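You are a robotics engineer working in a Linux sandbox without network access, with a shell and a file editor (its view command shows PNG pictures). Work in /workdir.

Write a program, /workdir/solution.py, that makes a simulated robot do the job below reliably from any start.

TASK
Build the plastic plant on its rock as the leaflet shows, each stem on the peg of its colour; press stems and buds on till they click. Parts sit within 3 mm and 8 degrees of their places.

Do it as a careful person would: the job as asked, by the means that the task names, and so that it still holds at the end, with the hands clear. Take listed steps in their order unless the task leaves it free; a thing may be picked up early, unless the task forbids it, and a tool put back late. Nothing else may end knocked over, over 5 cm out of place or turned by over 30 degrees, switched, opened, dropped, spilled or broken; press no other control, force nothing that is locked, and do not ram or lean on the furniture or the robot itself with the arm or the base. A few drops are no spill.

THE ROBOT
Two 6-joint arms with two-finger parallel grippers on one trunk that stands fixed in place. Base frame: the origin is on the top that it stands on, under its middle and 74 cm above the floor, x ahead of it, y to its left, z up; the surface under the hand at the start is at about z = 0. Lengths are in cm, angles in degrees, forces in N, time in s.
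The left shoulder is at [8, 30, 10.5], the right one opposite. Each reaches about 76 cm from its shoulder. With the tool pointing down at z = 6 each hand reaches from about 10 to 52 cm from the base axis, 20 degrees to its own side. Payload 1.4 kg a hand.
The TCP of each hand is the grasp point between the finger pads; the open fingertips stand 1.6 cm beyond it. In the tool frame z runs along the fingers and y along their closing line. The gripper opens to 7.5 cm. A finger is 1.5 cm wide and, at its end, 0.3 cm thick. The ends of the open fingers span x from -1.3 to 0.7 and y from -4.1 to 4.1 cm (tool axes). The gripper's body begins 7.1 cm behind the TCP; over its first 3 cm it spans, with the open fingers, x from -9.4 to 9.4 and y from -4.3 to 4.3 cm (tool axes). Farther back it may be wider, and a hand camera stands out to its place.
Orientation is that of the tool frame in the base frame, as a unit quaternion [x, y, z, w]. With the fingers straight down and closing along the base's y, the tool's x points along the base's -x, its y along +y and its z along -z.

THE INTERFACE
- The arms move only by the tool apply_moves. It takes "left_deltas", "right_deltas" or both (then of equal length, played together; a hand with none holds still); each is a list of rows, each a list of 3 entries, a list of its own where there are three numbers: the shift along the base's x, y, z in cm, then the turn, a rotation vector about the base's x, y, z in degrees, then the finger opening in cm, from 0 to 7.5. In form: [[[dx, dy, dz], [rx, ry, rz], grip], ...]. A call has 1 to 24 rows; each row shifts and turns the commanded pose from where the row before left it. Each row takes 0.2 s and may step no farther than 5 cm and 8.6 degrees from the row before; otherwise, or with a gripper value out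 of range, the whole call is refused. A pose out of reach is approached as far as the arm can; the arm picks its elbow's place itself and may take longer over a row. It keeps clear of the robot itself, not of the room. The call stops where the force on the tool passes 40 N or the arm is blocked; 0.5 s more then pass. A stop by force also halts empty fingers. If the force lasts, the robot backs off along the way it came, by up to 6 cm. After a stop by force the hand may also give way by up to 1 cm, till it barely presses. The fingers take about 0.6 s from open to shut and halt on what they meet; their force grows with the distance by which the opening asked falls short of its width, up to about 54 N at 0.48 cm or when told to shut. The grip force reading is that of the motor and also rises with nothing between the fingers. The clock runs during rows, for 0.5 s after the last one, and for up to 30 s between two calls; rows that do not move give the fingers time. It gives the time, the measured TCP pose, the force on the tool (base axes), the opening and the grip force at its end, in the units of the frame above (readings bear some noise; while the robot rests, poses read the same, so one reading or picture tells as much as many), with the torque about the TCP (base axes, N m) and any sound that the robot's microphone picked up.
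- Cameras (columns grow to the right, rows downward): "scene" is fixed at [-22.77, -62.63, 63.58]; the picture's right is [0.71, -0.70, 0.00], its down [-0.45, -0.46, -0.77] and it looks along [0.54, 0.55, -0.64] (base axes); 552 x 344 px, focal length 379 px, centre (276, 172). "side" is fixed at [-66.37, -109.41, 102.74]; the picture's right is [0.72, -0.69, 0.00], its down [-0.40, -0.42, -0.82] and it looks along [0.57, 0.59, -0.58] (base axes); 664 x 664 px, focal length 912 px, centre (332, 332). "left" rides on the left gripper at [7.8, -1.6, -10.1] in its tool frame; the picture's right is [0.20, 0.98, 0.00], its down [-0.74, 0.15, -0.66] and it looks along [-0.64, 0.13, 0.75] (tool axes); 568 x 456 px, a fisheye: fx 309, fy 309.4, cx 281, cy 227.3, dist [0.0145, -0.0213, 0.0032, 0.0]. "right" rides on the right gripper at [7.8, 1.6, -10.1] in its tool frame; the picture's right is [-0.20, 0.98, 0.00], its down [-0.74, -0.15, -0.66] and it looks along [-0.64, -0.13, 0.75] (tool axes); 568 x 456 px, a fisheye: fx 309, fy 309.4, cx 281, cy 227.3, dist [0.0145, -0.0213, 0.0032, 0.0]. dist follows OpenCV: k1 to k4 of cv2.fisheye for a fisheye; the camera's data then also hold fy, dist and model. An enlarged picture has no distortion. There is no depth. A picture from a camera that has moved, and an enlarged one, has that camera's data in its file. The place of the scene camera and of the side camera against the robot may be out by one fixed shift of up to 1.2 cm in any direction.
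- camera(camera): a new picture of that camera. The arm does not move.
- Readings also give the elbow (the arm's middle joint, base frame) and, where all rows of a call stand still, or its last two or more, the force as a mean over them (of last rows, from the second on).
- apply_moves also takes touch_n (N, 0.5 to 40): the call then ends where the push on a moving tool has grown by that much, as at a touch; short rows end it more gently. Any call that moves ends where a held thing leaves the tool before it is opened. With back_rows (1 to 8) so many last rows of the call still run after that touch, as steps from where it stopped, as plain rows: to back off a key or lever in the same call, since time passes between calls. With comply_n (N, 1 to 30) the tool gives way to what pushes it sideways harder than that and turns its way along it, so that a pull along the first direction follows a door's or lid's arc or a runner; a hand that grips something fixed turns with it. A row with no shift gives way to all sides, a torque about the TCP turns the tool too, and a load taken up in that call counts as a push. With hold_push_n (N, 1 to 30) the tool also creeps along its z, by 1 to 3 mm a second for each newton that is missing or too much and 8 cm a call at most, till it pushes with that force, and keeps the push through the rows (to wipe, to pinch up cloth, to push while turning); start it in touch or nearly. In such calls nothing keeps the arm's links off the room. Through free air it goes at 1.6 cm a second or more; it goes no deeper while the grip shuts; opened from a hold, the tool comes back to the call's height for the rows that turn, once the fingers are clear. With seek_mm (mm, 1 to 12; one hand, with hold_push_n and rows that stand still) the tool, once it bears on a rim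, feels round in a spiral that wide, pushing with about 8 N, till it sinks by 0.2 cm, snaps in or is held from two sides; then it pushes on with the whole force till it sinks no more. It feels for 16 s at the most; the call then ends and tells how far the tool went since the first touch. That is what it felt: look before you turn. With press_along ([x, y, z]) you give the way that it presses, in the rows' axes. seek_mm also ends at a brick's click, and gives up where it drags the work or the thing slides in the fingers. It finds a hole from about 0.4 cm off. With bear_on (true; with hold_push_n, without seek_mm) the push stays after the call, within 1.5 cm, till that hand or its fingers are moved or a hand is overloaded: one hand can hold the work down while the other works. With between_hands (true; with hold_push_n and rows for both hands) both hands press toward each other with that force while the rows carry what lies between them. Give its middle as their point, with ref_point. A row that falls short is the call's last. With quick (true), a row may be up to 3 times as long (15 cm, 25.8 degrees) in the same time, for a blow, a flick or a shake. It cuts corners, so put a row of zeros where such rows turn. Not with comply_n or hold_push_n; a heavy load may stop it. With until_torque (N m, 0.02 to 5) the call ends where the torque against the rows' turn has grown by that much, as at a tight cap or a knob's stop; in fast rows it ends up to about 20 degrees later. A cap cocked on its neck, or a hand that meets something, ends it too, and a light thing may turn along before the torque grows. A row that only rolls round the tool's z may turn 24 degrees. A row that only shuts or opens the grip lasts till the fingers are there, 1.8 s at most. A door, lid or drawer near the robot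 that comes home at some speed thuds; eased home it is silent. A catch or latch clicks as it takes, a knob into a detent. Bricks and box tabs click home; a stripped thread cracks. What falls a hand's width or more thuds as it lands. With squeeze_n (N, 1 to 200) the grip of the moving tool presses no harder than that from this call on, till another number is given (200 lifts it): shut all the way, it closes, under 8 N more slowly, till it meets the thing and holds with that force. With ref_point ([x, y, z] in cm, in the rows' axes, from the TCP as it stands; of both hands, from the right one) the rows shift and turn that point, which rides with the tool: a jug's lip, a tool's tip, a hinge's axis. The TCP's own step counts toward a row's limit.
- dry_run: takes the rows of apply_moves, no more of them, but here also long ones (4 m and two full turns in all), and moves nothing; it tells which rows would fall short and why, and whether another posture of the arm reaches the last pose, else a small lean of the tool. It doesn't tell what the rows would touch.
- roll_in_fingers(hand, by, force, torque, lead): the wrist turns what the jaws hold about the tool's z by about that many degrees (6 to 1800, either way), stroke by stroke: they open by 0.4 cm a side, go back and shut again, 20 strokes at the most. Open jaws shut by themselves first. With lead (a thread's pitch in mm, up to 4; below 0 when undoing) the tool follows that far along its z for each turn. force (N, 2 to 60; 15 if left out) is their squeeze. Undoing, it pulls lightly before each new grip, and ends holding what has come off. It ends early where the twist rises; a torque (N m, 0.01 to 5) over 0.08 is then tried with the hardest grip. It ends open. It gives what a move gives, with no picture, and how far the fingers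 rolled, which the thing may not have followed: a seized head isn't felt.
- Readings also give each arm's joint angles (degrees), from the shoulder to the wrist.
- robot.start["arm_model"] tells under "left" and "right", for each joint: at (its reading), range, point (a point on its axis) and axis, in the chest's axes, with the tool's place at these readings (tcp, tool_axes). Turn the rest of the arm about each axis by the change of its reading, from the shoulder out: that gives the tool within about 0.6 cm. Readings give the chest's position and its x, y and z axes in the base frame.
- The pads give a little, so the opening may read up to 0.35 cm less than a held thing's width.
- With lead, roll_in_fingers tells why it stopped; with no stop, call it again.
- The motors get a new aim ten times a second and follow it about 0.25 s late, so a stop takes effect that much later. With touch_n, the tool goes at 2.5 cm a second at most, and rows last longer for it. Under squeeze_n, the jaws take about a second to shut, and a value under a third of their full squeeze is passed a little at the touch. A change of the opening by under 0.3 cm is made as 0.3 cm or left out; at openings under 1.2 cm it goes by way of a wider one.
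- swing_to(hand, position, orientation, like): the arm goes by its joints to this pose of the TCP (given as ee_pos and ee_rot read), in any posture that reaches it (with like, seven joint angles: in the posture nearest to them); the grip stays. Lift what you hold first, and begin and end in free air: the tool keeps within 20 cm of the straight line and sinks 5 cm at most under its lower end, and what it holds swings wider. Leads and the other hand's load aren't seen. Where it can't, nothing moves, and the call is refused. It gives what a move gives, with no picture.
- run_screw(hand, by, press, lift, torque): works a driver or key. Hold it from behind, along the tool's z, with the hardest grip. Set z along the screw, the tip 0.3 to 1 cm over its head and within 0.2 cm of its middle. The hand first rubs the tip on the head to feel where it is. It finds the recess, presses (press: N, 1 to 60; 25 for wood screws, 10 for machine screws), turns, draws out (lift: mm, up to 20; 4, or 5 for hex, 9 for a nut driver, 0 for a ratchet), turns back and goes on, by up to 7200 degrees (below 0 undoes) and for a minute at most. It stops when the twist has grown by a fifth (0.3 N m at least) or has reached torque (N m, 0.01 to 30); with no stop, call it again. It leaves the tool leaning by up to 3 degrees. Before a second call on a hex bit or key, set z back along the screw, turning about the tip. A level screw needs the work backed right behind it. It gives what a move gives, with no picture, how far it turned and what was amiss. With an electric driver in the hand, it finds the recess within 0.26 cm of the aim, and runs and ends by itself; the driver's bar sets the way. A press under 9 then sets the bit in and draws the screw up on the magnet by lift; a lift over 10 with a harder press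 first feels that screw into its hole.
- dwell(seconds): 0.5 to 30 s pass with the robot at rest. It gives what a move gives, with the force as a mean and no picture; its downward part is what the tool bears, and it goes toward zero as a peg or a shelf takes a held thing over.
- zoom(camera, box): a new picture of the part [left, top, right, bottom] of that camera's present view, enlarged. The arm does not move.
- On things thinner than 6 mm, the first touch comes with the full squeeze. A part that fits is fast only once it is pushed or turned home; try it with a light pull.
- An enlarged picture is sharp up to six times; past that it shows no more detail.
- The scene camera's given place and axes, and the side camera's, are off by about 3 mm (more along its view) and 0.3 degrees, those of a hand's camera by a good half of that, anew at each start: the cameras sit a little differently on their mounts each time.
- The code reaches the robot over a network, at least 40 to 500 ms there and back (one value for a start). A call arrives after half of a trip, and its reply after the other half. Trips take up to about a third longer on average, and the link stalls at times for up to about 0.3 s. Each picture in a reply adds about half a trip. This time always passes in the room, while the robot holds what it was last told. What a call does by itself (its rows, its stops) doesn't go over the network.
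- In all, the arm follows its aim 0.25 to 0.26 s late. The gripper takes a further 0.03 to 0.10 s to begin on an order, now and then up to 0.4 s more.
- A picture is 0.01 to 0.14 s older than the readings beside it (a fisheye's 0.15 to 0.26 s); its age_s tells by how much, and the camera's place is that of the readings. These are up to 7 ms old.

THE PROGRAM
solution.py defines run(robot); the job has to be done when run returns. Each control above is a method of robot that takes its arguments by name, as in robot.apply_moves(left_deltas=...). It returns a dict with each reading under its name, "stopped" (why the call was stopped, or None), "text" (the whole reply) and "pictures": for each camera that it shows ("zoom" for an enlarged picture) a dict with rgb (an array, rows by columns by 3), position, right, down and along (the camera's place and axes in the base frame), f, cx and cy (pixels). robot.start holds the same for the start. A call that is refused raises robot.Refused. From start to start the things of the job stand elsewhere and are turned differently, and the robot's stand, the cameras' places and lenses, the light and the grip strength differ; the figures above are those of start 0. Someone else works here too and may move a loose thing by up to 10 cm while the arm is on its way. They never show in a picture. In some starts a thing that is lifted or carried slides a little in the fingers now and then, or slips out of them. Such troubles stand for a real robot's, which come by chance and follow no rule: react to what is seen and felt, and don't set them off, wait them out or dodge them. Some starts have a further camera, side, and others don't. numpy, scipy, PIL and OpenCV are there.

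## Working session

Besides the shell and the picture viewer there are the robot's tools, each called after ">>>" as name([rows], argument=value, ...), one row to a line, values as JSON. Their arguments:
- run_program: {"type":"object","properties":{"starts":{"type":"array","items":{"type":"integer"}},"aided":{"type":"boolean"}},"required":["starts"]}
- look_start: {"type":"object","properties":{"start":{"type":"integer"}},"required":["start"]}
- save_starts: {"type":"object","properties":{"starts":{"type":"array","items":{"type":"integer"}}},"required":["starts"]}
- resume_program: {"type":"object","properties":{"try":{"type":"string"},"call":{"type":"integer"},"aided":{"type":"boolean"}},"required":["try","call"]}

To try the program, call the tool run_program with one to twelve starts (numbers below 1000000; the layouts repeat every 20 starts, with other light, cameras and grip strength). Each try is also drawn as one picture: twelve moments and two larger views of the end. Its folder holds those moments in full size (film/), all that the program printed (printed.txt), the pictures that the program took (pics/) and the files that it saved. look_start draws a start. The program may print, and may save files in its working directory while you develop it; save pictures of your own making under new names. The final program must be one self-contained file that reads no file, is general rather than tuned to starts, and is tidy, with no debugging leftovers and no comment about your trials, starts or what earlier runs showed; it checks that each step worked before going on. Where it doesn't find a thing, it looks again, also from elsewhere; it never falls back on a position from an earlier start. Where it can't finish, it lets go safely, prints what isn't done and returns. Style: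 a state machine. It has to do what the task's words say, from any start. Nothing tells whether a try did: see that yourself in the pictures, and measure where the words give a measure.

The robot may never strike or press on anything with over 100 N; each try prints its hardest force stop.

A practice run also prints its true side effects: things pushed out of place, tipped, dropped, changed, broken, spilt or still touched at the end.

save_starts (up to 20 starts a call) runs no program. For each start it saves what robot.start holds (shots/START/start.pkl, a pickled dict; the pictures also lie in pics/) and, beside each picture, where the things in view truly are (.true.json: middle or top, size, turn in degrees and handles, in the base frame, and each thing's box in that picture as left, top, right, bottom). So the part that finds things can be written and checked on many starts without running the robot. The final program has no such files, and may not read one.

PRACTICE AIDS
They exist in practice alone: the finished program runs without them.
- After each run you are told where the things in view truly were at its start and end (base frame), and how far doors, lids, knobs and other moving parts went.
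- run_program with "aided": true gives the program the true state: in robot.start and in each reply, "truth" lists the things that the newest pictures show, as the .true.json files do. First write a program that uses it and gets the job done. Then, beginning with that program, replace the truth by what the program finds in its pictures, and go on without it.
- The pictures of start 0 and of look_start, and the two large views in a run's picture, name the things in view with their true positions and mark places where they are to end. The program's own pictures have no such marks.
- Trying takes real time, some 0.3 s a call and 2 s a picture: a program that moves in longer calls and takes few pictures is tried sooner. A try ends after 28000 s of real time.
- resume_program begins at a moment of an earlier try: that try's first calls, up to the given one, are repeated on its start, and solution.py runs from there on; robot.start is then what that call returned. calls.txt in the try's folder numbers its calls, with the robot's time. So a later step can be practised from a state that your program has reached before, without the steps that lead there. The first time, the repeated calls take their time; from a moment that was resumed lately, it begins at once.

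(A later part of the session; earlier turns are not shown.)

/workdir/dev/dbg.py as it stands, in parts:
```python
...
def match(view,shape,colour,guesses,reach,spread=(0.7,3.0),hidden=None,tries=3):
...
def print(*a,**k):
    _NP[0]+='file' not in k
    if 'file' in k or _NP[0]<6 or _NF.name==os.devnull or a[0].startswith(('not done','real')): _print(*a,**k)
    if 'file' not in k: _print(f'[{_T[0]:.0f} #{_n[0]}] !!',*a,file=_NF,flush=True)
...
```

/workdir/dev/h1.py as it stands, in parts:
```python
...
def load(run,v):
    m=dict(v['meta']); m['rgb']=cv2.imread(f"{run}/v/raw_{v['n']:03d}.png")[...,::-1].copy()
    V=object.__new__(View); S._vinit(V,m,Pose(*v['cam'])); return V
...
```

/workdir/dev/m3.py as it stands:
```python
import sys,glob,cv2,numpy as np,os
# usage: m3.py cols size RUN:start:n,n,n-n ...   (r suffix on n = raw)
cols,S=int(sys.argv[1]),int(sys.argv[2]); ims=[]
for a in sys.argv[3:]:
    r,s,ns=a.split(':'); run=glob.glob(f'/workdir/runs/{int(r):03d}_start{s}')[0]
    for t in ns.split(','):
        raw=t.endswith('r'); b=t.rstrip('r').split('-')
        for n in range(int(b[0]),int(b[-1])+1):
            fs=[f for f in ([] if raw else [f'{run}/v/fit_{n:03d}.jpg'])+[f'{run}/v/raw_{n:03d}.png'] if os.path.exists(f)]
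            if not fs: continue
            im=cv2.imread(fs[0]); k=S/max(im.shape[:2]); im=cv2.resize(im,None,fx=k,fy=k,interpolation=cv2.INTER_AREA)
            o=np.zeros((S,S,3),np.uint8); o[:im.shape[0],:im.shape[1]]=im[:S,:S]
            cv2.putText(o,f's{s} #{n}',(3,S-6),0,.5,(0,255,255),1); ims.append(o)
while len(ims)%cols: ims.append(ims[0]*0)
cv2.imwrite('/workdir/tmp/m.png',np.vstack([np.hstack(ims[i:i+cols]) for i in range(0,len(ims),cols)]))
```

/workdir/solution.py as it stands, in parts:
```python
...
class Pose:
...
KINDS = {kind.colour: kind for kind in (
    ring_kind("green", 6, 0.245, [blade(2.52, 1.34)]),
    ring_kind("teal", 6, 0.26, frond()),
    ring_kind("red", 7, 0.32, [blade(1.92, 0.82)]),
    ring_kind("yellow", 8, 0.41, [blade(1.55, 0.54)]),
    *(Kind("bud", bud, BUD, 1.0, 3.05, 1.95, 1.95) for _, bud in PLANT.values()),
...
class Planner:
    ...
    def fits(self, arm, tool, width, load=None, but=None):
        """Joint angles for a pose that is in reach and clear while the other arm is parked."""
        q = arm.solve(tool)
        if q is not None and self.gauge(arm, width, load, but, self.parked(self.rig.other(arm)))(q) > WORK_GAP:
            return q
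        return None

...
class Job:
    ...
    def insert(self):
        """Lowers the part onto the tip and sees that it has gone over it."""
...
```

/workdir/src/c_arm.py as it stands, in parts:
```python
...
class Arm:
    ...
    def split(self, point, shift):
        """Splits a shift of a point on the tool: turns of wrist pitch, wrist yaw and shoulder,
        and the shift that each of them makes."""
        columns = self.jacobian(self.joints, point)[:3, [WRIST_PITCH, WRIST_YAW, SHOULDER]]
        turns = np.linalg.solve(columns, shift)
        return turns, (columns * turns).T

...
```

>>> run_program(starts=[2,6,0,15])

```text
start 2: the program ran to its end; ended at 1824 s after 829 calls; force stops 0; side effects: none; picture: runs/024_start2/film.png
truly, at the start (base frame, cm): cast rock base middle [33.0, 2.0, 1.4], turned -90.0 degrees; broad green leaf ring middle [45.0, 18.8, 1.3], turned 90.0 degrees; feathery teal leaf ring middle [45.0, 26.7, 1.3], turned 113.0 degrees; feathery teal leaf ring middle [36.0, 26.7, 1.3], turned 136.0 degrees; red leaf ring middle [33.7, -22.7, 1.3], turned 159.0 degrees; small yellow leaf ring middle [33.8, -30.7, 1.3], turned -178.0 degrees; broad green leaf ring middle [36.0, 34.6, 1.3], turned 101.0 degrees; broad green leaf ring middle [36.0, 18.8, 1.3], turned 124.0 degrees; feathery teal leaf ring middle [27.0, 34.6, 1.3], turned 147.0 degrees; feathery teal leaf ring middle [27.0, 26.7, 1.3], turned 170.0 degrees; red leaf ring middle [15.5, -33.1, 0.9], turned -100.0 degrees; small yellow leaf ring middle [33.8, -14.7, 1.3], turned -144.0 degrees; broad green leaf ring middle [27.0, 18.8, 1.3], turned 112.0 degrees; red leaf ring middle [26.6, -14.6, 1.3], turned 135.0 degrees; small yellow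 leaf ring middle [26.7, -22.7, 1.3], turned 158.0 degrees; black plant stem middle [46.0, -30.7, 6.3], turned -90.0 degrees
truly, at the end (base frame, cm): cast rock base middle [33.0, 2.0, 1.4], turned -90.0 degrees; broad green leaf ring middle [33.0, 2.0, 6.3], turned 55.0 degrees; feathery teal leaf ring middle [33.0, 9.0, 8.1], turned 81.0 degrees; feathery teal leaf ring middle [33.0, 9.0, 6.3], turned 115.0 degrees; red leaf ring middle [32.8, -5.0, 6.3], turned -168.0 degrees; small yellow leaf ring middle [33.0, 9.0, 11.7], turned -126.0 degrees; broad green leaf ring middle [33.0, 8.9, 4.5], turned 30.0 degrees; broad green leaf ring middle [33.0, -5.0, 4.5], turned 91.0 degrees; feathery teal leaf ring middle [33.0, 2.0, 8.1], turned 81.0 degrees; feathery teal leaf ring middle [33.0, 2.0, 9.9], turned 165.0 degrees; red leaf ring middle [33.0, 1.9, 11.7], turned -42.0 degrees; small yellow leaf ring middle [32.9, -5.0, 8.1], turned -129.0 degrees; broad green leaf ring middle [33.0, 2.1, 4.5], turned 89.0 degrees; red leaf ring middle [32.9, 9.1, 9.9], turned 138.0 degrees; small yellow leaf ring middle [33.0, 2.0, 13.5], turned -145.0 degrees; black plant stem middle [33.0, 9.0, 7.7], turned -35.0 degrees
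carry: the part cannot go on its stem as it is held
carry: the part cannot go on its stem as it is held
carry: the part cannot go on its stem as it is held
carry: the part cannot go on its stem as it is held
carry: the part cannot go on its stem as it is held
not done at the black peg: purple bud
not done at the brown peg: pink bud
real time 1872 cpu 76

start 6: the program ran to its end; ended at 1542 s after 747 calls; force stops 0; side effects: bud orange is still touched; picture: runs/024_start6/film.png
truly, at the start (base frame, cm): cast rock base middle [33.0, 22.0, 1.4], turned -90.0 degrees; broad green leaf ring middle [45.0, 38.8, 1.3], turned 90.0 degrees; feathery teal leaf ring middle [45.0, 46.7, 1.3], turned 113.0 degrees; feathery teal leaf ring middle [36.0, 46.7, 1.3], turned 136.0 degrees; red leaf ring middle [33.7, -2.7, 1.3], turned 159.0 degrees; small yellow leaf ring middle [33.8, -10.7, 1.3], turned -178.0 degrees; broad green leaf ring middle [36.0, 54.6, 1.3], turned 101.0 degrees; broad green leaf ring middle [36.0, 38.8, 1.3], turned 124.0 degrees; feathery teal leaf ring middle [27.0, 54.6, 1.3], turned 147.0 degrees; feathery teal leaf ring middle [27.0, 46.7, 1.3], turned 170.0 degrees; red leaf ring middle [9.8, -12.0, 0.9], turned 20.0 degrees; small yellow leaf ring middle [33.8, 5.3, 1.3], turned -144.0 degrees; broad green leaf ring middle [27.0, 38.8, 1.3], turned 112.0 degrees; red leaf ring middle [26.6, 5.4, 1.3], turned 135.0 degrees; small yellow leaf ring middle [26.7, -2.7, 1.3], turned 158.0 degrees; black plant stem middle [46.0, -10.7, 6.3], turned -90.0 degrees
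truly, at the end (base frame, cm): cast rock base middle [33.0, 22.0, 1.4], turned -90.0 degrees; broad green leaf ring middle [33.0, 22.0, 6.3], turned 53.0 degrees; feathery teal leaf ring middle [33.0, 22.0, 9.9], turned 102.0 degrees; feathery teal leaf ring middle [32.9, 22.0, 8.1], turned 78.0 degrees; red leaf ring middle [32.9, 28.9, 9.9], turned -170.0 degrees; small yellow leaf ring middle [32.9, 22.0, 13.5], turned -133.0 degrees; broad green leaf ring middle [33.0, 22.0, 4.5], turned 31.0 degrees; broad green leaf ring middle [32.9, 15.0, 4.5], turned 90.0 degrees; feathery teal leaf ring middle [33.0, 29.0, 6.3], turned 117.0 degrees; feathery teal leaf ring middle [33.0, 29.0, 8.1], turned 140.0 degrees; red leaf ring middle [33.0, 22.1, 11.7], turned 114.0 degrees; small yellow leaf ring middle [33.0, 29.0, 11.7], turned -126.0 degrees; broad green leaf ring middle [33.0, 29.0, 4.5], turned 92.0 degrees; red leaf ring middle [32.9, 14.9, 6.3], turned -169.0 degrees; small yellow leaf ring middle [33.0, 15.1, 8.1], turned -177.0 degrees; black plant stem middle [33.0, 29.0, 7.7], turned -50.0 degrees
align: the right hand's camera does not see the part
align: the right hand's camera does not see the part
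align: the right hand's camera does not see the part
align: the right hand's camera does not see the part
align: the right hand's camera does not see the part
not done at the white peg: orange bud
not done at the black peg: purple bud
not done at the brown peg: pink bud
real time 1592 cpu 68

start 0: the program ran to its end; ended at 2437 s after 1125 calls; force stops 0; side effects: none; picture: runs/024_start0/film.png
truly, at the start (base frame, cm): cast rock base middle [33.0, -8.0, 1.4], turned -90.0 degrees; broad green leaf ring middle [45.0, 8.8, 1.3], turned 90.0 degrees; feathery teal leaf ring middle [45.0, 16.7, 1.3], turned 113.0 degrees; feathery teal leaf ring middle [36.0, 16.7, 1.3], turned 136.0 degrees; red leaf ring middle [33.7, -32.7, 1.3], turned 159.0 degrees; small yellow leaf ring middle [33.8, -40.7, 1.3], turned -178.0 degrees; broad green leaf ring middle [36.0, 24.6, 1.3], turned 101.0 degrees; broad green leaf ring middle [36.0, 8.8, 1.3], turned 124.0 degrees; feathery teal leaf ring middle [27.0, 24.6, 1.3], turned 147.0 degrees; feathery teal leaf ring middle [27.0, 16.7, 1.3], turned 170.0 degrees; red leaf ring middle [12.4, -42.7, 0.9], turned -158.0 degrees; small yellow leaf ring middle [33.8, -24.7, 1.3], turned -144.0 degrees; broad green leaf ring middle [27.0, 8.8, 1.3], turned 112.0 degrees; red leaf ring middle [26.6, -24.6, 1.3], turned 135.0 degrees; small yellow leaf ring middle [26.7, -32.7, 1.3], turned 158.0 degrees; black plant stem middle [46.0, -40.7, 6.3], turned -90.0 degrees
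truly, at the end (base frame, cm): cast rock base middle [32.8, -7.7, 1.4], turned -94.0 degrees; broad green leaf ring middle [32.8, -7.7, 6.3], turned 52.0 degrees; feathery teal leaf ring middle [32.8, -7.7, 8.1], turned 76.0 degrees; feathery teal leaf ring middle [33.3, -0.8, 6.3], turned 108.0 degrees; red leaf ring middle [32.2, -14.7, 6.3], turned -172.0 degrees; small yellow leaf ring middle [32.3, -14.7, 8.1], turned -131.0 degrees; broad green leaf ring middle [33.3, -0.8, 4.5], turned 28.0 degrees; broad green leaf ring middle [32.9, -7.7, 4.5], turned 151.0 degrees; feathery teal leaf ring middle [32.8, -7.7, 9.9], turned 104.0 degrees; feathery teal leaf ring middle [33.3, -0.8, 8.1], turned 137.0 degrees; red leaf ring middle [32.8, -7.8, 11.7], turned -95.0 degrees; small yellow leaf ring middle [33.3, -0.7, 11.7], turned -113.0 degrees; broad green leaf ring middle [32.4, -14.7, 4.5], turned 91.0 degrees; red leaf ring middle [33.2, -0.8, 9.9], turned -173.0 degrees; small yellow leaf ring middle [32.8, -7.7, 13.5], turned 171.0 degrees; black plant stem middle [33.3, -0.7, 7.7], turned -28.0 degrees
approach: the part is not where it was
carry: the white stem's place is not in sight
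carry: the white stem's place is not in sight
carry: the white stem's place is not in sight
carry: the white stem's place is not in sight
not done at the white peg: orange bud
not done at the black peg: purple bud
real time 2279 cpu 93

start 15: the program ran to its end; ended at 1888 s after 885 calls; force stops 0; side effects: none; picture: runs/024_start15/film.png
truly, at the start (base frame, cm): cast rock base middle [33.0, 7.0, 1.4], turned -90.0 degrees; broad green leaf ring middle [45.0, 23.8, 1.3], turned 90.0 degrees; feathery teal leaf ring middle [45.0, 31.7, 1.3], turned 113.0 degrees; feathery teal leaf ring middle [36.0, 31.7, 1.3], turned 136.0 degrees; red leaf ring middle [33.7, -17.7, 1.3], turned 159.0 degrees; small yellow leaf ring middle [33.8, -25.7, 1.3], turned -178.0 degrees; broad green leaf ring middle [36.0, 39.6, 1.3], turned 101.0 degrees; broad green leaf ring middle [36.0, 23.8, 1.3], turned 124.0 degrees; feathery teal leaf ring middle [27.0, 39.6, 1.3], turned 147.0 degrees; feathery teal leaf ring middle [27.0, 31.7, 1.3], turned 170.0 degrees; red leaf ring middle [26.6, -25.7, 1.3], turned -167.0 degrees; small yellow leaf ring middle [33.8, -9.7, 1.3], turned -144.0 degrees; broad green leaf ring middle [27.0, 23.8, 1.3], turned 112.0 degrees; red leaf ring middle [26.6, -9.6, 1.3], turned 135.0 degrees; small yellow leaf ring middle [26.7, -17.7, 1.3], turned 158.0 degrees; black plant stem middle [46.0, -25.7, 6.3], turned -90.0 degrees
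truly, at the end (base frame, cm): cast rock base middle [33.0, 6.9, 1.4], turned -90.0 degrees; broad green leaf ring middle [33.0, 6.9, 6.3], turned 53.0 degrees; feathery teal leaf ring middle [33.0, 13.9, 8.1], turned 81.0 degrees; feathery teal leaf ring middle [33.0, 13.9, 6.3], turned 113.0 degrees; red leaf ring middle [32.9, 13.9, 9.9], turned -169.0 degrees; small yellow leaf ring middle [33.0, 6.9, 13.5], turned -149.0 degrees; broad green leaf ring middle [33.1, 0.0, 4.5], turned 29.0 degrees; broad green leaf ring middle [33.0, 13.9, 4.5], turned 89.0 degrees; feathery teal leaf ring middle [33.0, 6.9, 8.1], turned 80.0 degrees; feathery teal leaf ring middle [33.0, 6.9, 9.9], turned 105.0 degrees; red leaf ring middle [33.0, 6.8, 11.7], turned -96.0 degrees; small yellow leaf ring middle [33.1, 0.0, 8.1], turned -130.0 degrees; broad green leaf ring middle [33.0, 7.0, 4.5], turned 82.0 degrees; red leaf ring middle [33.0, 0.0, 6.3], turned 140.0 degrees; small yellow leaf ring middle [33.0, 13.9, 11.7], turned -171.0 degrees; black plant stem middle [33.0, 13.9, 7.7], turned -34.0 degrees
carry: the part cannot go on its stem as it is held
press: the part did not click
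grasp: the fingers did not close on the part
real time 1988 cpu 77
```

```bash
cd /workdir && cat > dev/lg.py <<'EOF'
# compact per-step summary of logs: lg.py RUN [starts]
import sys,glob,re
for d in sorted(glob.glob(f'/workdir/runs/{int(sys.argv[1]):03d}_*'),key=lambda r:int(r.split('start')[1])):
    s=d.split('start')[1]
    if sys.argv[2:] and s not in sys.argv[2:]: continue
    out=[]; cur=None
    for l in open(d+'/log.txt'):
        m=re.match(r'\[(\d+) #(\d+)\] (.*)',l)
        if not m: continue
        t,n,x=m.groups(); w=x.split()
        if w[0]=='APPROACH': out.append(f' | {w[2][:2]}>{w[1][:2]}{w[3][0].upper()}{x.split("pitch ")[1].split()[0]}{"*" if "spot" in x else ""}#{n} ')
        elif w[0]=='align': out.append('a')
        elif w[0]=='insert': out.append(f'i{w[2]} ')
        elif w[0]=='press': out.append('p')
        elif w[0]=='pressed': out.append(f'={w[1]} ')
        elif w[0]=='check': out.append(f'c{w[1]}' if float(w[1])<.6 else '')
        elif w[0]=='!!': out.append(f' <{x[3:48]} #{n}> ')
        elif w[0]=='SURVEY': out.append(' SURVEY')
        elif w[0]=='>>' and 'snap' not in x: out.append(f' <{x[:90]}> ')
    print(s,''.join(out),'\n')
EOF
python3 dev/lg.py 24
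```

```text
0  SURVEY | wh>whR22#46 aaai0.63 ppp=0.97  | bl>blR22#59 aaai0.53 pppp=0.95  | br>brR22#72 aai0.50 pppp=1.21  | gr>whR22#83 aaai0.48  | gr>blL22#95 aai0.95  | gr>brR22#105 aai0.76  | gr>brL30#115 aaai1.27  | te>blL22#127 aai0.68  | te>blL22#137 aai0.94 c0.57 | te>brL30#147  <approach: the part is not where it was #148>  SURVEY | te>brL30#171 aai0.84  | te>brL30#181 aai0.59  | re>whR22#191 aaai0.56  | re>blR22#203 aai0.89  | re>brR22#213 aai0.89  | ye>whR22#223 aaai0.69  | ye>blR22#235 aaaai0.60  | ye>brR22#249 aaaaai1.00  | or>whR22#265  <carry: the white stem's place is not in sight #269>  <carry: the white stem's place is not in sight #271>  <carry: the white stem's place is not in sight #273>  <carry: the white stem's place is not in sight #275>  <carry: the white stem's place is not in sight #277>  <carry: the white stem's place is not in sight #279>  <carry: the white stem's place is not in sight #281>  | pu>blR85#281  <grasp: the fingers did not close on the part #282>  SURVEY | pu>blR85#288 aaaaai0.11 i0.56 p <press: the arm was stopped: stopped in row 4  #304>  SURVEY <choose: no purple bud is in sight #323>  SURVEY <choose: no purple bud is in sight #342>  SURVEY <choose: no purple bud is in sight #361>  SURVEY <choose: no purple bud is in sight #380>  SURVEY <choose: no purple bud is in sight #399>  | pi>brR22#399 aaai0.45 ppp=0.66  <not done at the white peg: orange bud #412>  <not done at the black peg: purple bud #412>  <real time 2279 cpu 93 #412>  

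2  SURVEY | wh>whR22#41 aaai0.50 pppp=0.99  | bl>blR22#54 aaaai0.48 ppp=0.95  | br>brR22#69 aai0.52 ppp=1.22 c0.58 | gr>whL22#80 aai0.86  | gr>blL22#90 aaai0.81  | gr>brL22#102 aai0.89  | gr>brL22#112 aai0.89  <   >> None ['heard: thud']> c0.55 | te>blL22#122 aaaaaai0.62  | te>blL22#140 aai0.41  | te>brL22#150 aai0.69  | te>brL22#160 aai0.47  | re>whR22#170 aaai0.54  | re>blL22#182 aai0.65  | re>brR-15*#192  | re>brR22#194 aaaai0.27  | ye>whR22#208 aaai0.74  | ye>blR30#220 aaai0.53  | ye>brR22#232 aaai0.08 i0.46  | or>whR22#245 aaaaai0.30 pp=0.86  | pu>blR68#262  | pu>blR85*#263  | pu>blR58#265  <carry: the part cannot go on its stem as it i #269>  <carry: the part cannot go on its stem as it i #270>  <carry: the part cannot go on its stem as it i #271>  <carry: the part cannot go on its stem as it i #272>  <carry: the part cannot go on its stem as it i #273>  <carry: the part cannot go on its stem as it i #274>  | pi>brR22#274  <carry: the part cannot go on its stem as it i #277>  <carry: the part cannot go on its stem as it i #278>  <carry: the part cannot go on its stem as it i #279>  <carry: the part cannot go on its stem as it i #280>  <carry: the part cannot go on its stem as it i #281>  <carry: the part cannot go on its stem as it i #282>  <carry: the part cannot go on its stem as it i #283>  <not done at the black peg: purple bud #283>  <not done at the brown peg: pink bud #283>  <real time 1872 cpu 76 #283>  

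6  SURVEY | wh>whL22#34 aaai0.96 ppp=0.97  | bl>blL38#47 aai0.53 pppp=0.90  | br>brL22#58 aaai0.79 ppp=1.21  | gr>whL22#71 aaai0.71  | gr>blL22#83 aaai0.80  | gr>brL22#95 aai0.68  <   >> None ['heard: thud']>  | gr>brL22#105 aai0.72 c0.58 | te>blL22#115 aaai0.13 i1.25  | te>blL22#128 aaai0.57  | te>brL22#140 aai0.63  | te>brL22#150 aai0.57  | re>whL22#160 aai0.51  | re>blL22#170 aaai0.62  | re>brL22#182 aaaai0.62  | ye>whL22#196 aai0.64  | ye>blL22#206 aaai0.48  | ye>brL22#218 aaai0.53  | or>whL30#230  <align: the right hand's camera does not see t #236>  <align: the right hand's camera does not see t #240>  <align: the right hand's camera does not see t #244>  <align: the right hand's camera does not see t #248>  <align: the right hand's camera does not see t #252>  <align: the right hand's camera does not see t #256>  <align: the right hand's camera does not see t #260>  <set_down: there is no clear way for the left  #260>  <set_down: there is no clear way for the left  #260>  <set_down: there is no clear way for the left  #260>  <set_down: there is no clear way for the left  #260>  <not done at the white peg: orange bud #260>  <not done at the black peg: purple bud #260>  <not done at the brown peg: pink bud #260>  <real time 1592 cpu 68 #260>  

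15  SURVEY | wh>whR22#42 aai0.60 pppppppppp=0.93  | bl>blR30#53 aaai0.18 i0.88 ppp=1.15  | br>brR22#67 aaaai1.01 pppp=1.22  | gr>whL22#82  <carry: the part cannot go on its stem as it i #85> aaaai0.68  | gr>blL22#97 aaai0.71  | gr>brL22#109 aaai0.83  | gr>brL22#121 aaai0.68  <   >> None ['heard: thud']> c0.54 | te>blL22#133 aai0.78  | te>blL22#143 aai0.64  | te>brL22#153 aaai0.90  | te>brL22#165 aai0.74  | re>whR22#175 aai0.84  | re>blL30#185 aai0.65  | re>brR30#195 aai0.91  | ye>whR22#205 aai0.82  | ye>blL22#215 aaai0.70  | ye>brR30#227 aaaai0.79  | or>whR22#241 aai0.59 pppppppppp=0.78  <press: the part did not click #251> aai0.48 pp=0.84  | pu>blR-85*#260  <grasp: the fingers did not close on the part #261>  SURVEY | pu>blR-65*#265  | pu>blR58#267 aaai0.34 ppp=0.76  | pi>brR-85*#280  | pi>brR58#282 aaai0.33 ppp=0.67  <real time 1988 cpu 77 #295>  
```

```bash
cd /workdir && python3 dev/m3.py 4 380 24:0:268,269,301,302,304 24:6:235,236 24:15:247,248,249,250,261
```

```text
(no output)
```

View /workdir/tmp/m.png

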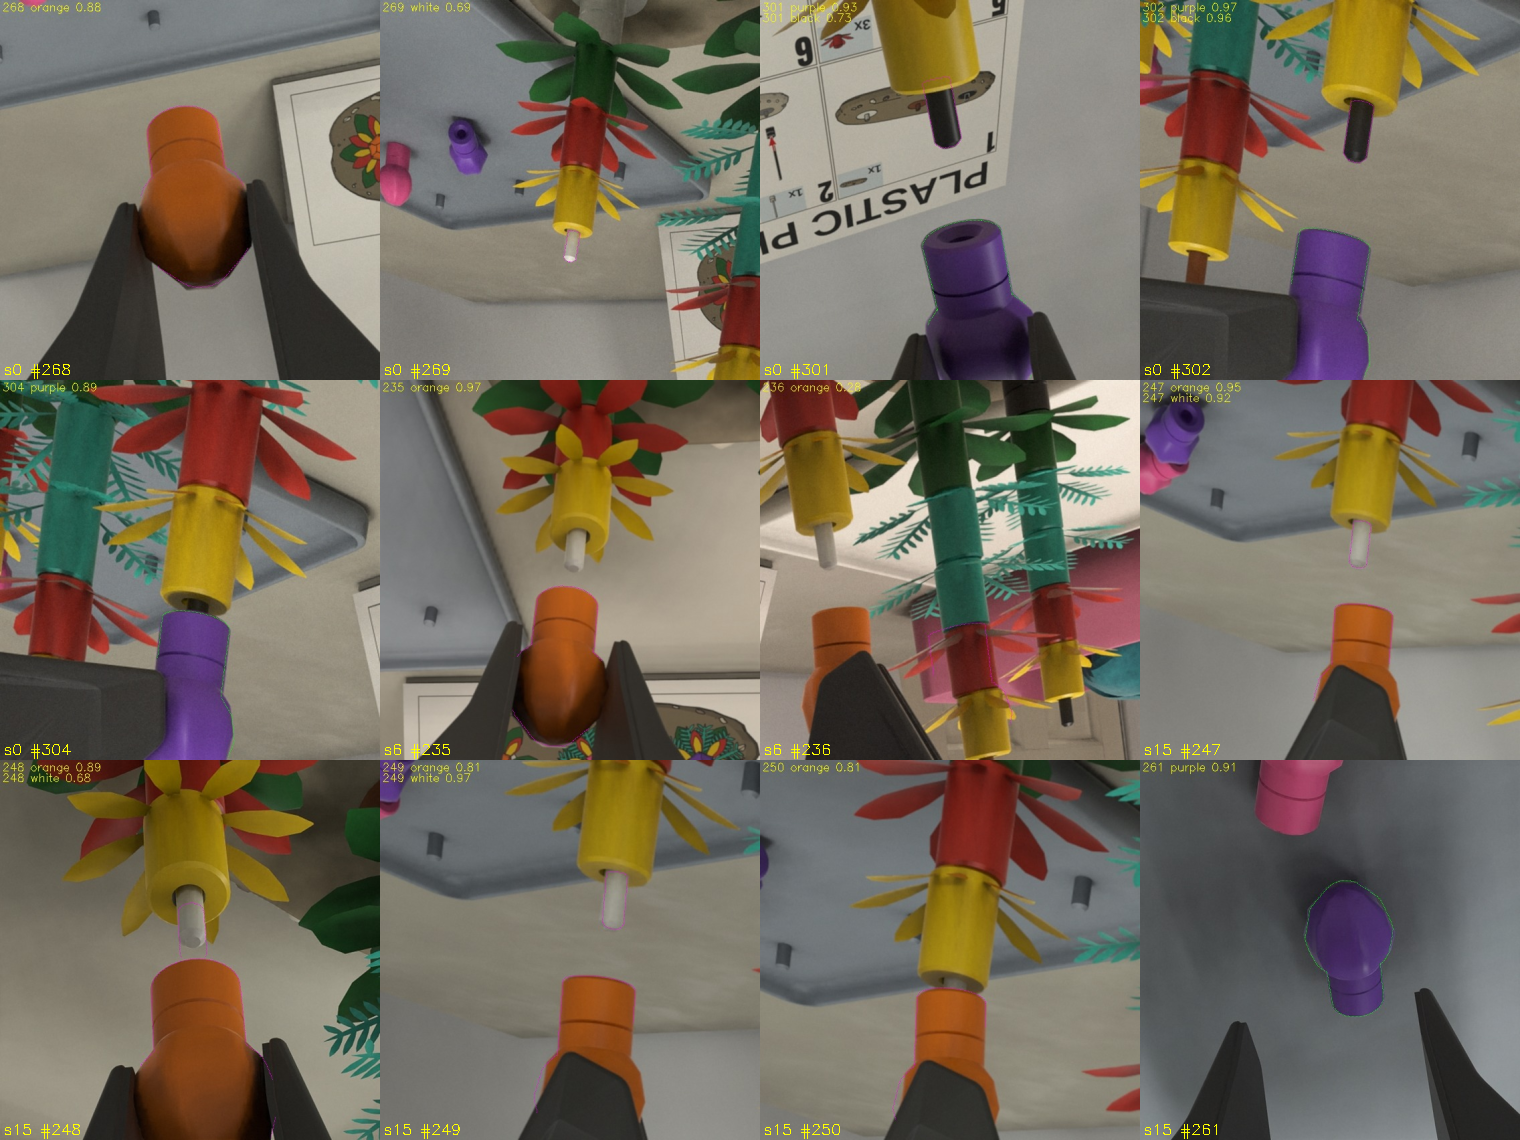

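```bash
cd /workdir && awk '/#4[0-9]\] press|#5[0-2]\] press|#2(4[5-9]|5[0-9])\] (press|insert|align| )|#2(7[5-9]|9[0-9])\] (press|insert| )/' runs/024_start15/log.txt | cut -c1-110; echo; awk '/#(289|29[0-9]|30[0-4])\]/' runs/024_start0/log.txt | cut -c1-220
```

```text
[149 #51] press 5 [ 0.02 -0.06 -0.35] [0.07 0.34 4.63] 0.32
[150 #51] press 8 [ 0.02 -0.09 -0.44] [ 0.89  1.71 11.97] 0.32
[152 #51] press 11 [-0.02 -0.1  -0.48] [ 0.73  1.06 15.1 ] 0.32
[153 #51] press 14 [-0.05 -0.1  -0.53] [ 0.58  1.23 17.79] 0.32
[155 #51] press 17 [-0.12 -0.18 -0.67] [ 0.56  1.19 21.  ] 0.32
[156 #51] press 20 [-0.26 -0.23 -0.78] [-0.2  -0.2  22.89] 0.32
[158 #51] press 23 [-0.26 -0.27 -1.01] [ 0.02  0.1  25.87] 0.32
[160 #51] press 26 [-0.32 -0.29 -1.3 ] [-0.16  0.52 28.75] 0.32
[161 #51] press 29 [-0.33 -0.31 -1.4 ] [ 0.05  0.7  33.56] 0.32
[163 #51] press 32 [-0.34 -0.32 -1.45] [-0.7   0.83 37.07] 0.32
[165 #52] pressed 0.93
[1441 #247] align 0 [-0.09 -0.32 -0.93] [ 2.4 -1.5] miss 0.35 gap 0.88
[1460 #249] align 1 [ 0.05  0.06 -0.98] [0.7 0.3] miss 0.05 gap 0.98
[1463 #250] insert 0.6 0.59 [-1.9 -2.4  0.2]
[1465 #250] press 5 [-0.02 -0.   -0.17] [0.88 1.11 5.8 ] 1.84
[1467 #250] press 8 [-0.05 -0.03 -0.29] [ 2.49  2.72 11.1 ] 1.84
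[1468 #250] press 11 [-0.05 -0.03 -0.36] [ 2.35  2.47 14.15] 1.84
[1470 #250] press 14 [-0.07 -0.07 -0.39] [ 1.36  1.43 16.71] 1.84
[1471 #250] press 17 [-0.11 -0.01 -0.45] [ 0.93  1.18 19.  ] 1.82
[1473 #250] press 20 [-0.17 -0.11 -0.63] [ 0.83  1.14 21.84] 1.82
[1474 #250] press 23 [-0.21 -0.15 -0.73] [ 0.42  0.9  24.67] 1.82
[1476 #250] press 26 [-0.23 -0.13 -0.93] [ 0.44  0.72 26.74] 1.82
[1478 #250] press 29 [-0.22 -0.16 -1.21] [ 0.61  0.68 29.37] 1.82
[1479 #250] press 32 [-0.21 -0.12 -1.28] [ 0.42  1.35 34.15] 1.91
[1482 #251] pressed 0.78
[1510 #255] align 0 [-0.06 -0.22 -0.83] [ 2.7 -1.1] miss 0.24 gap 0.79
[1527 #257] align 1 [ 0.02  0.01 -0.94] [1.1 0.4] miss 0.01 gap 0.94
[1530 #258] insert 0.6 0.48 [-0.3 -0.3 -1.9]
[1532 #258] press 5 [-0.09 -0.   -0.31] [2.64 2.96 7.82] 1.84
[1534 #258]    >> None ['heard: snap']
[1534 #258] press 8 [-0.08 -0.01 -0.46] [0.61 1.32 9.41] 1.85
[1536 #259] pressed 0.84
[1709 #278] insert 0.6 0.34 [0.7 0.5 0.4]
[1711 #278] press 5 [-0.03  0.01 -0.52] [1.8  3.02 7.52] 1.82
[1712 #278] press 8 [-0.09  0.04 -0.67] [ 0.84  1.68 11.58] 1.82
[1714 #278]    >> None ['heard: snap']
[1714 #278] press 11 [-0.2  -0.03 -0.95] [ 0.1   0.73 13.96] 1.82
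[1717 #279] pressed 0.76
[1859 #293] insert 0.6 0.33 [-1.   0.1 -0.3]
[1861 #293] press 5 [-0.12 -0.08 -0.42] [0.85 1.83 6.01] 1.84
[1862 #293] press 8 [-0.15  0.06 -0.61] [ 0.17 -0.06  9.93] 1.84
[1864 #293]    >> None ['heard: snap']
[1864 #293] press 11 [-0.21 -0.01 -0.86] [-0.49 -0.51 12.8 ] 1.84
[1867 #294] pressed 0.67

[1527 #289] GRASP
[1536 #290] load 0.91 [-0.16  0.02  0.05] 1.74
[1536 #290] CARRY
[1542 #291] load 0.79 [ 0.07 -0.   -0.02] 1.74
[1560 #292] ALIGN
[1560 #294] align 0 [-1.1  -0.45 -1.38] [-3.   7.5] miss 4.39 gap -2.91
[1574 #296] align 1 [ 0.16  0.13 -1.22] [-0.5  1. ] miss 0.19 gap 1.22
[1591 #298] align 2 [ 0.09  0.09 -1.35] [-0.2  1.2] miss 0.08 gap 1.31
[1598 #300] align 3 [ 0.11  0.06 -1.31] [0.1 0.8] miss 0.10 gap 1.30
[1601 #302] align 4 [ 0.06  0.13 -1.32] [-0.5  0.5] miss 0.06 gap 1.27
[1601 #302] INSERT
[1604 #303] insert 0.6 0.11 [-0.2  0.  -0.6]
[1606 #304] insert 1.1 0.56 [-1.3 -0.7 -0.5]
[1606 #304] PRESS
[1608 #304] press 5 [-0.12  0.05 -0.27] [0.03 0.25 3.61] 1.69
[1610 #304]    >> stopped in row 4 (right hand): the held thing left the tool; the commanded pose is now the measured one ['heard: snap', 'stopped in row 4 (right hand): the held thing left the tool; the commanded pose i
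[1610 #304] !! press: the arm was stopped: stopped in row 4 (right hand): the held thing left the tool; the commanded pose is now the measured one
[1610 #304] RECOVER
[1614 #304] SURVEY
```

```bash
cd /workdir && awk '/#(4[7-9]|50|52)\]/' runs/024_start15/log.txt | cut -c1-110; echo; awk '/#(26[2-9]|27[4-7])\]/' runs/024_start2/log.txt | grep -v -e RECOVER -e CARRY| cut -c1-120; python3 dev/m3.py 4 380 24:15:49,50,51,52,251,258,259 24:6:234 24:2:263,267,275,276
```

```text
[136 #48] align 0 [-0.22 -0.15 -1.24] [ 1.6 -1.7] miss 0.08 gap 1.23
[143 #50] align 1 [-0.14 -0.16 -1.26] [ 1.5 -1.5] miss 0.01 gap 1.26
[143 #50] INSERT
[165 #52] pressed 0.93
[165 #52] RELEASE
[170 #52] CHECK

[1628 #262] check 0.90 [-0.82 -0.62  0.75] spin -0
[1628 #262] CHOOSE
[1628 #262] APPROACH black purple right [ 42.48 -19.83   0.99] pitch 68 
[1636 #263] CHOOSE
[1636 #263] APPROACH black purple right [ 42.29 -20.68   1.53] pitch 85 spot
[1639 #264] GRASP
[1649 #265] load 0.67 [ 0.02  0.12 -0.07] 1.82
[1649 #265] SET_DOWN
[1665 #265] CHOOSE
[1665 #265] APPROACH black purple right [ 28.24 -16.01   2.  ] pitch 58 
[1669 #266] GRASP
[1686 #267] load 0.53 [ 0.01  0.21 -0.48] 1.89
[1686 #268] load 0.88 [-0.23  0.14  1.88] 1.89
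[1696 #269] load 0.74 [ 0.08 -0.   -0.03] 1.89
[1696 #269] !! carry: the part cannot go on its stem as it is held
[1723 #274] load 0.75 [-0.01  0.    0.01] 1.89
[1723 #274] !! carry: the part cannot go on its stem as it is held
[1726 #274] SET_DOWN
[1744 #274] CHOOSE
[1744 #274] APPROACH brown pink right [ 40.59 -26.29   0.41] pitch 22 
[1753 #275] GRASP
[1766 #276] load 0.82 [ 0.12 -0.02 -0.2 ] 1.93
[1771 #277] load 0.81 [-0.03  0.01  0.03] 1.93
[1771 #277] !! carry: the part cannot go on its stem as it is held
```

View /workdir/tmp/m.png

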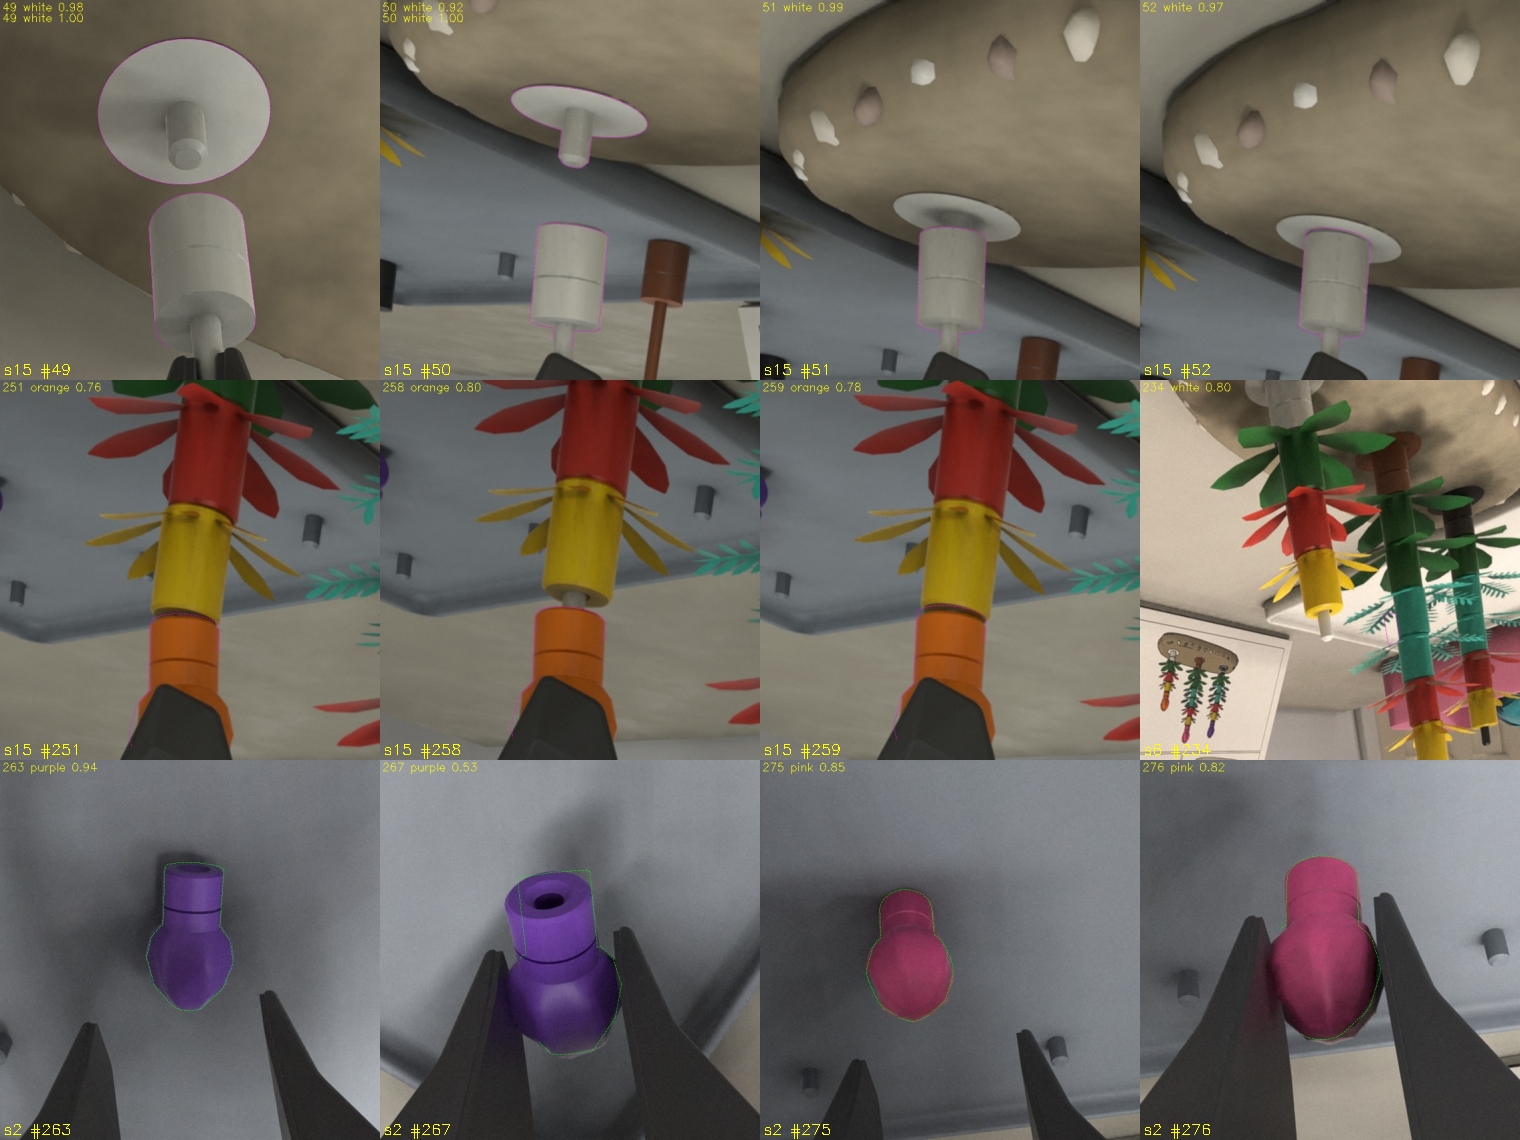

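```bash
cd /workdir && python3 dev/m3.py 4 380 24:0:148,282,289,290 24:2:265,266,268 24:15:265; cat > dev/zs.py <<'EOF'
# raw fitted heights at approach, per kind
import sys,glob,pickle,re,numpy as np
sys.path.insert(0,'/workdir')
from solution import *
for d in sorted(glob.glob(f'/workdir/runs/{int(sys.argv[1]):03d}_*')):
    F={}
    for f in pickle.load(open(d+'/fits.pkl','rb')):
        if f['n'] not in F or f['q']>F[f['n']]['q']: F[f['n']]=f
    o={}
    for l in open(d+'/log.txt'):
        m=re.match(r'\[\d+ #(\d+)\] APPROACH \w+ (\w+) (\w+)',l)
        if m:
            f=F[int(m[1])+1]; k=KINDS[m[2]]; P=Pose(*f['pose'])
            o.setdefault((m[3][0],k.form),[]).append(f"{(P@k.shape.corners)[:,2].min():.2f}"+(f't{P.tilt:.0f}' if k.form=='bud' else ''))
    print(d[-8:],*[f'{a}{b}: '+' '.join(v)+' |' for (a,b),v in sorted(o.items())])
EOF
python3 dev/zs.py 24
```

```text
4_start0 lring: 0.32 0.40 0.45 0.45 -0.46 0.45 0.43 | rbud: 0.56t1 0.51t82 0.53t84 0.40t2 | rring: 0.73 0.56 0.42 0.66 0.43 0.39 0.42 0.52 | rstem: 0.31 0.46 -0.54 |
_start15 lring: 0.19 0.18 0.10 0.28 0.36 0.49 0.34 0.29 0.91 0.88 | rbud: 0.41t1 0.56t82 0.34t83 0.84t86 0.54t81 0.38t81 | rring: 0.53 0.50 0.40 0.35 | rstem: 0.26 0.34 -0.41 |
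4_start2 lring: 0.30 0.25 0.25 0.43 0.42 0.53 0.31 0.32 1.25 | rbud: 0.50t1 0.80t83 0.66t87 0.24t81 0.48t1 | rring: 0.28 0.11 0.29 0.32 0.25 0.31 | rstem: 0.26 0.44 -0.42 |
4_start6 lbud: 1.55t4 | lring: 0.20 -0.09 0.53 0.47 0.52 0.28 0.50 0.80 0.55 0.89 0.68 0.79 0.64 1.24 | lstem: 1.13 1.21 -0.04 |
```

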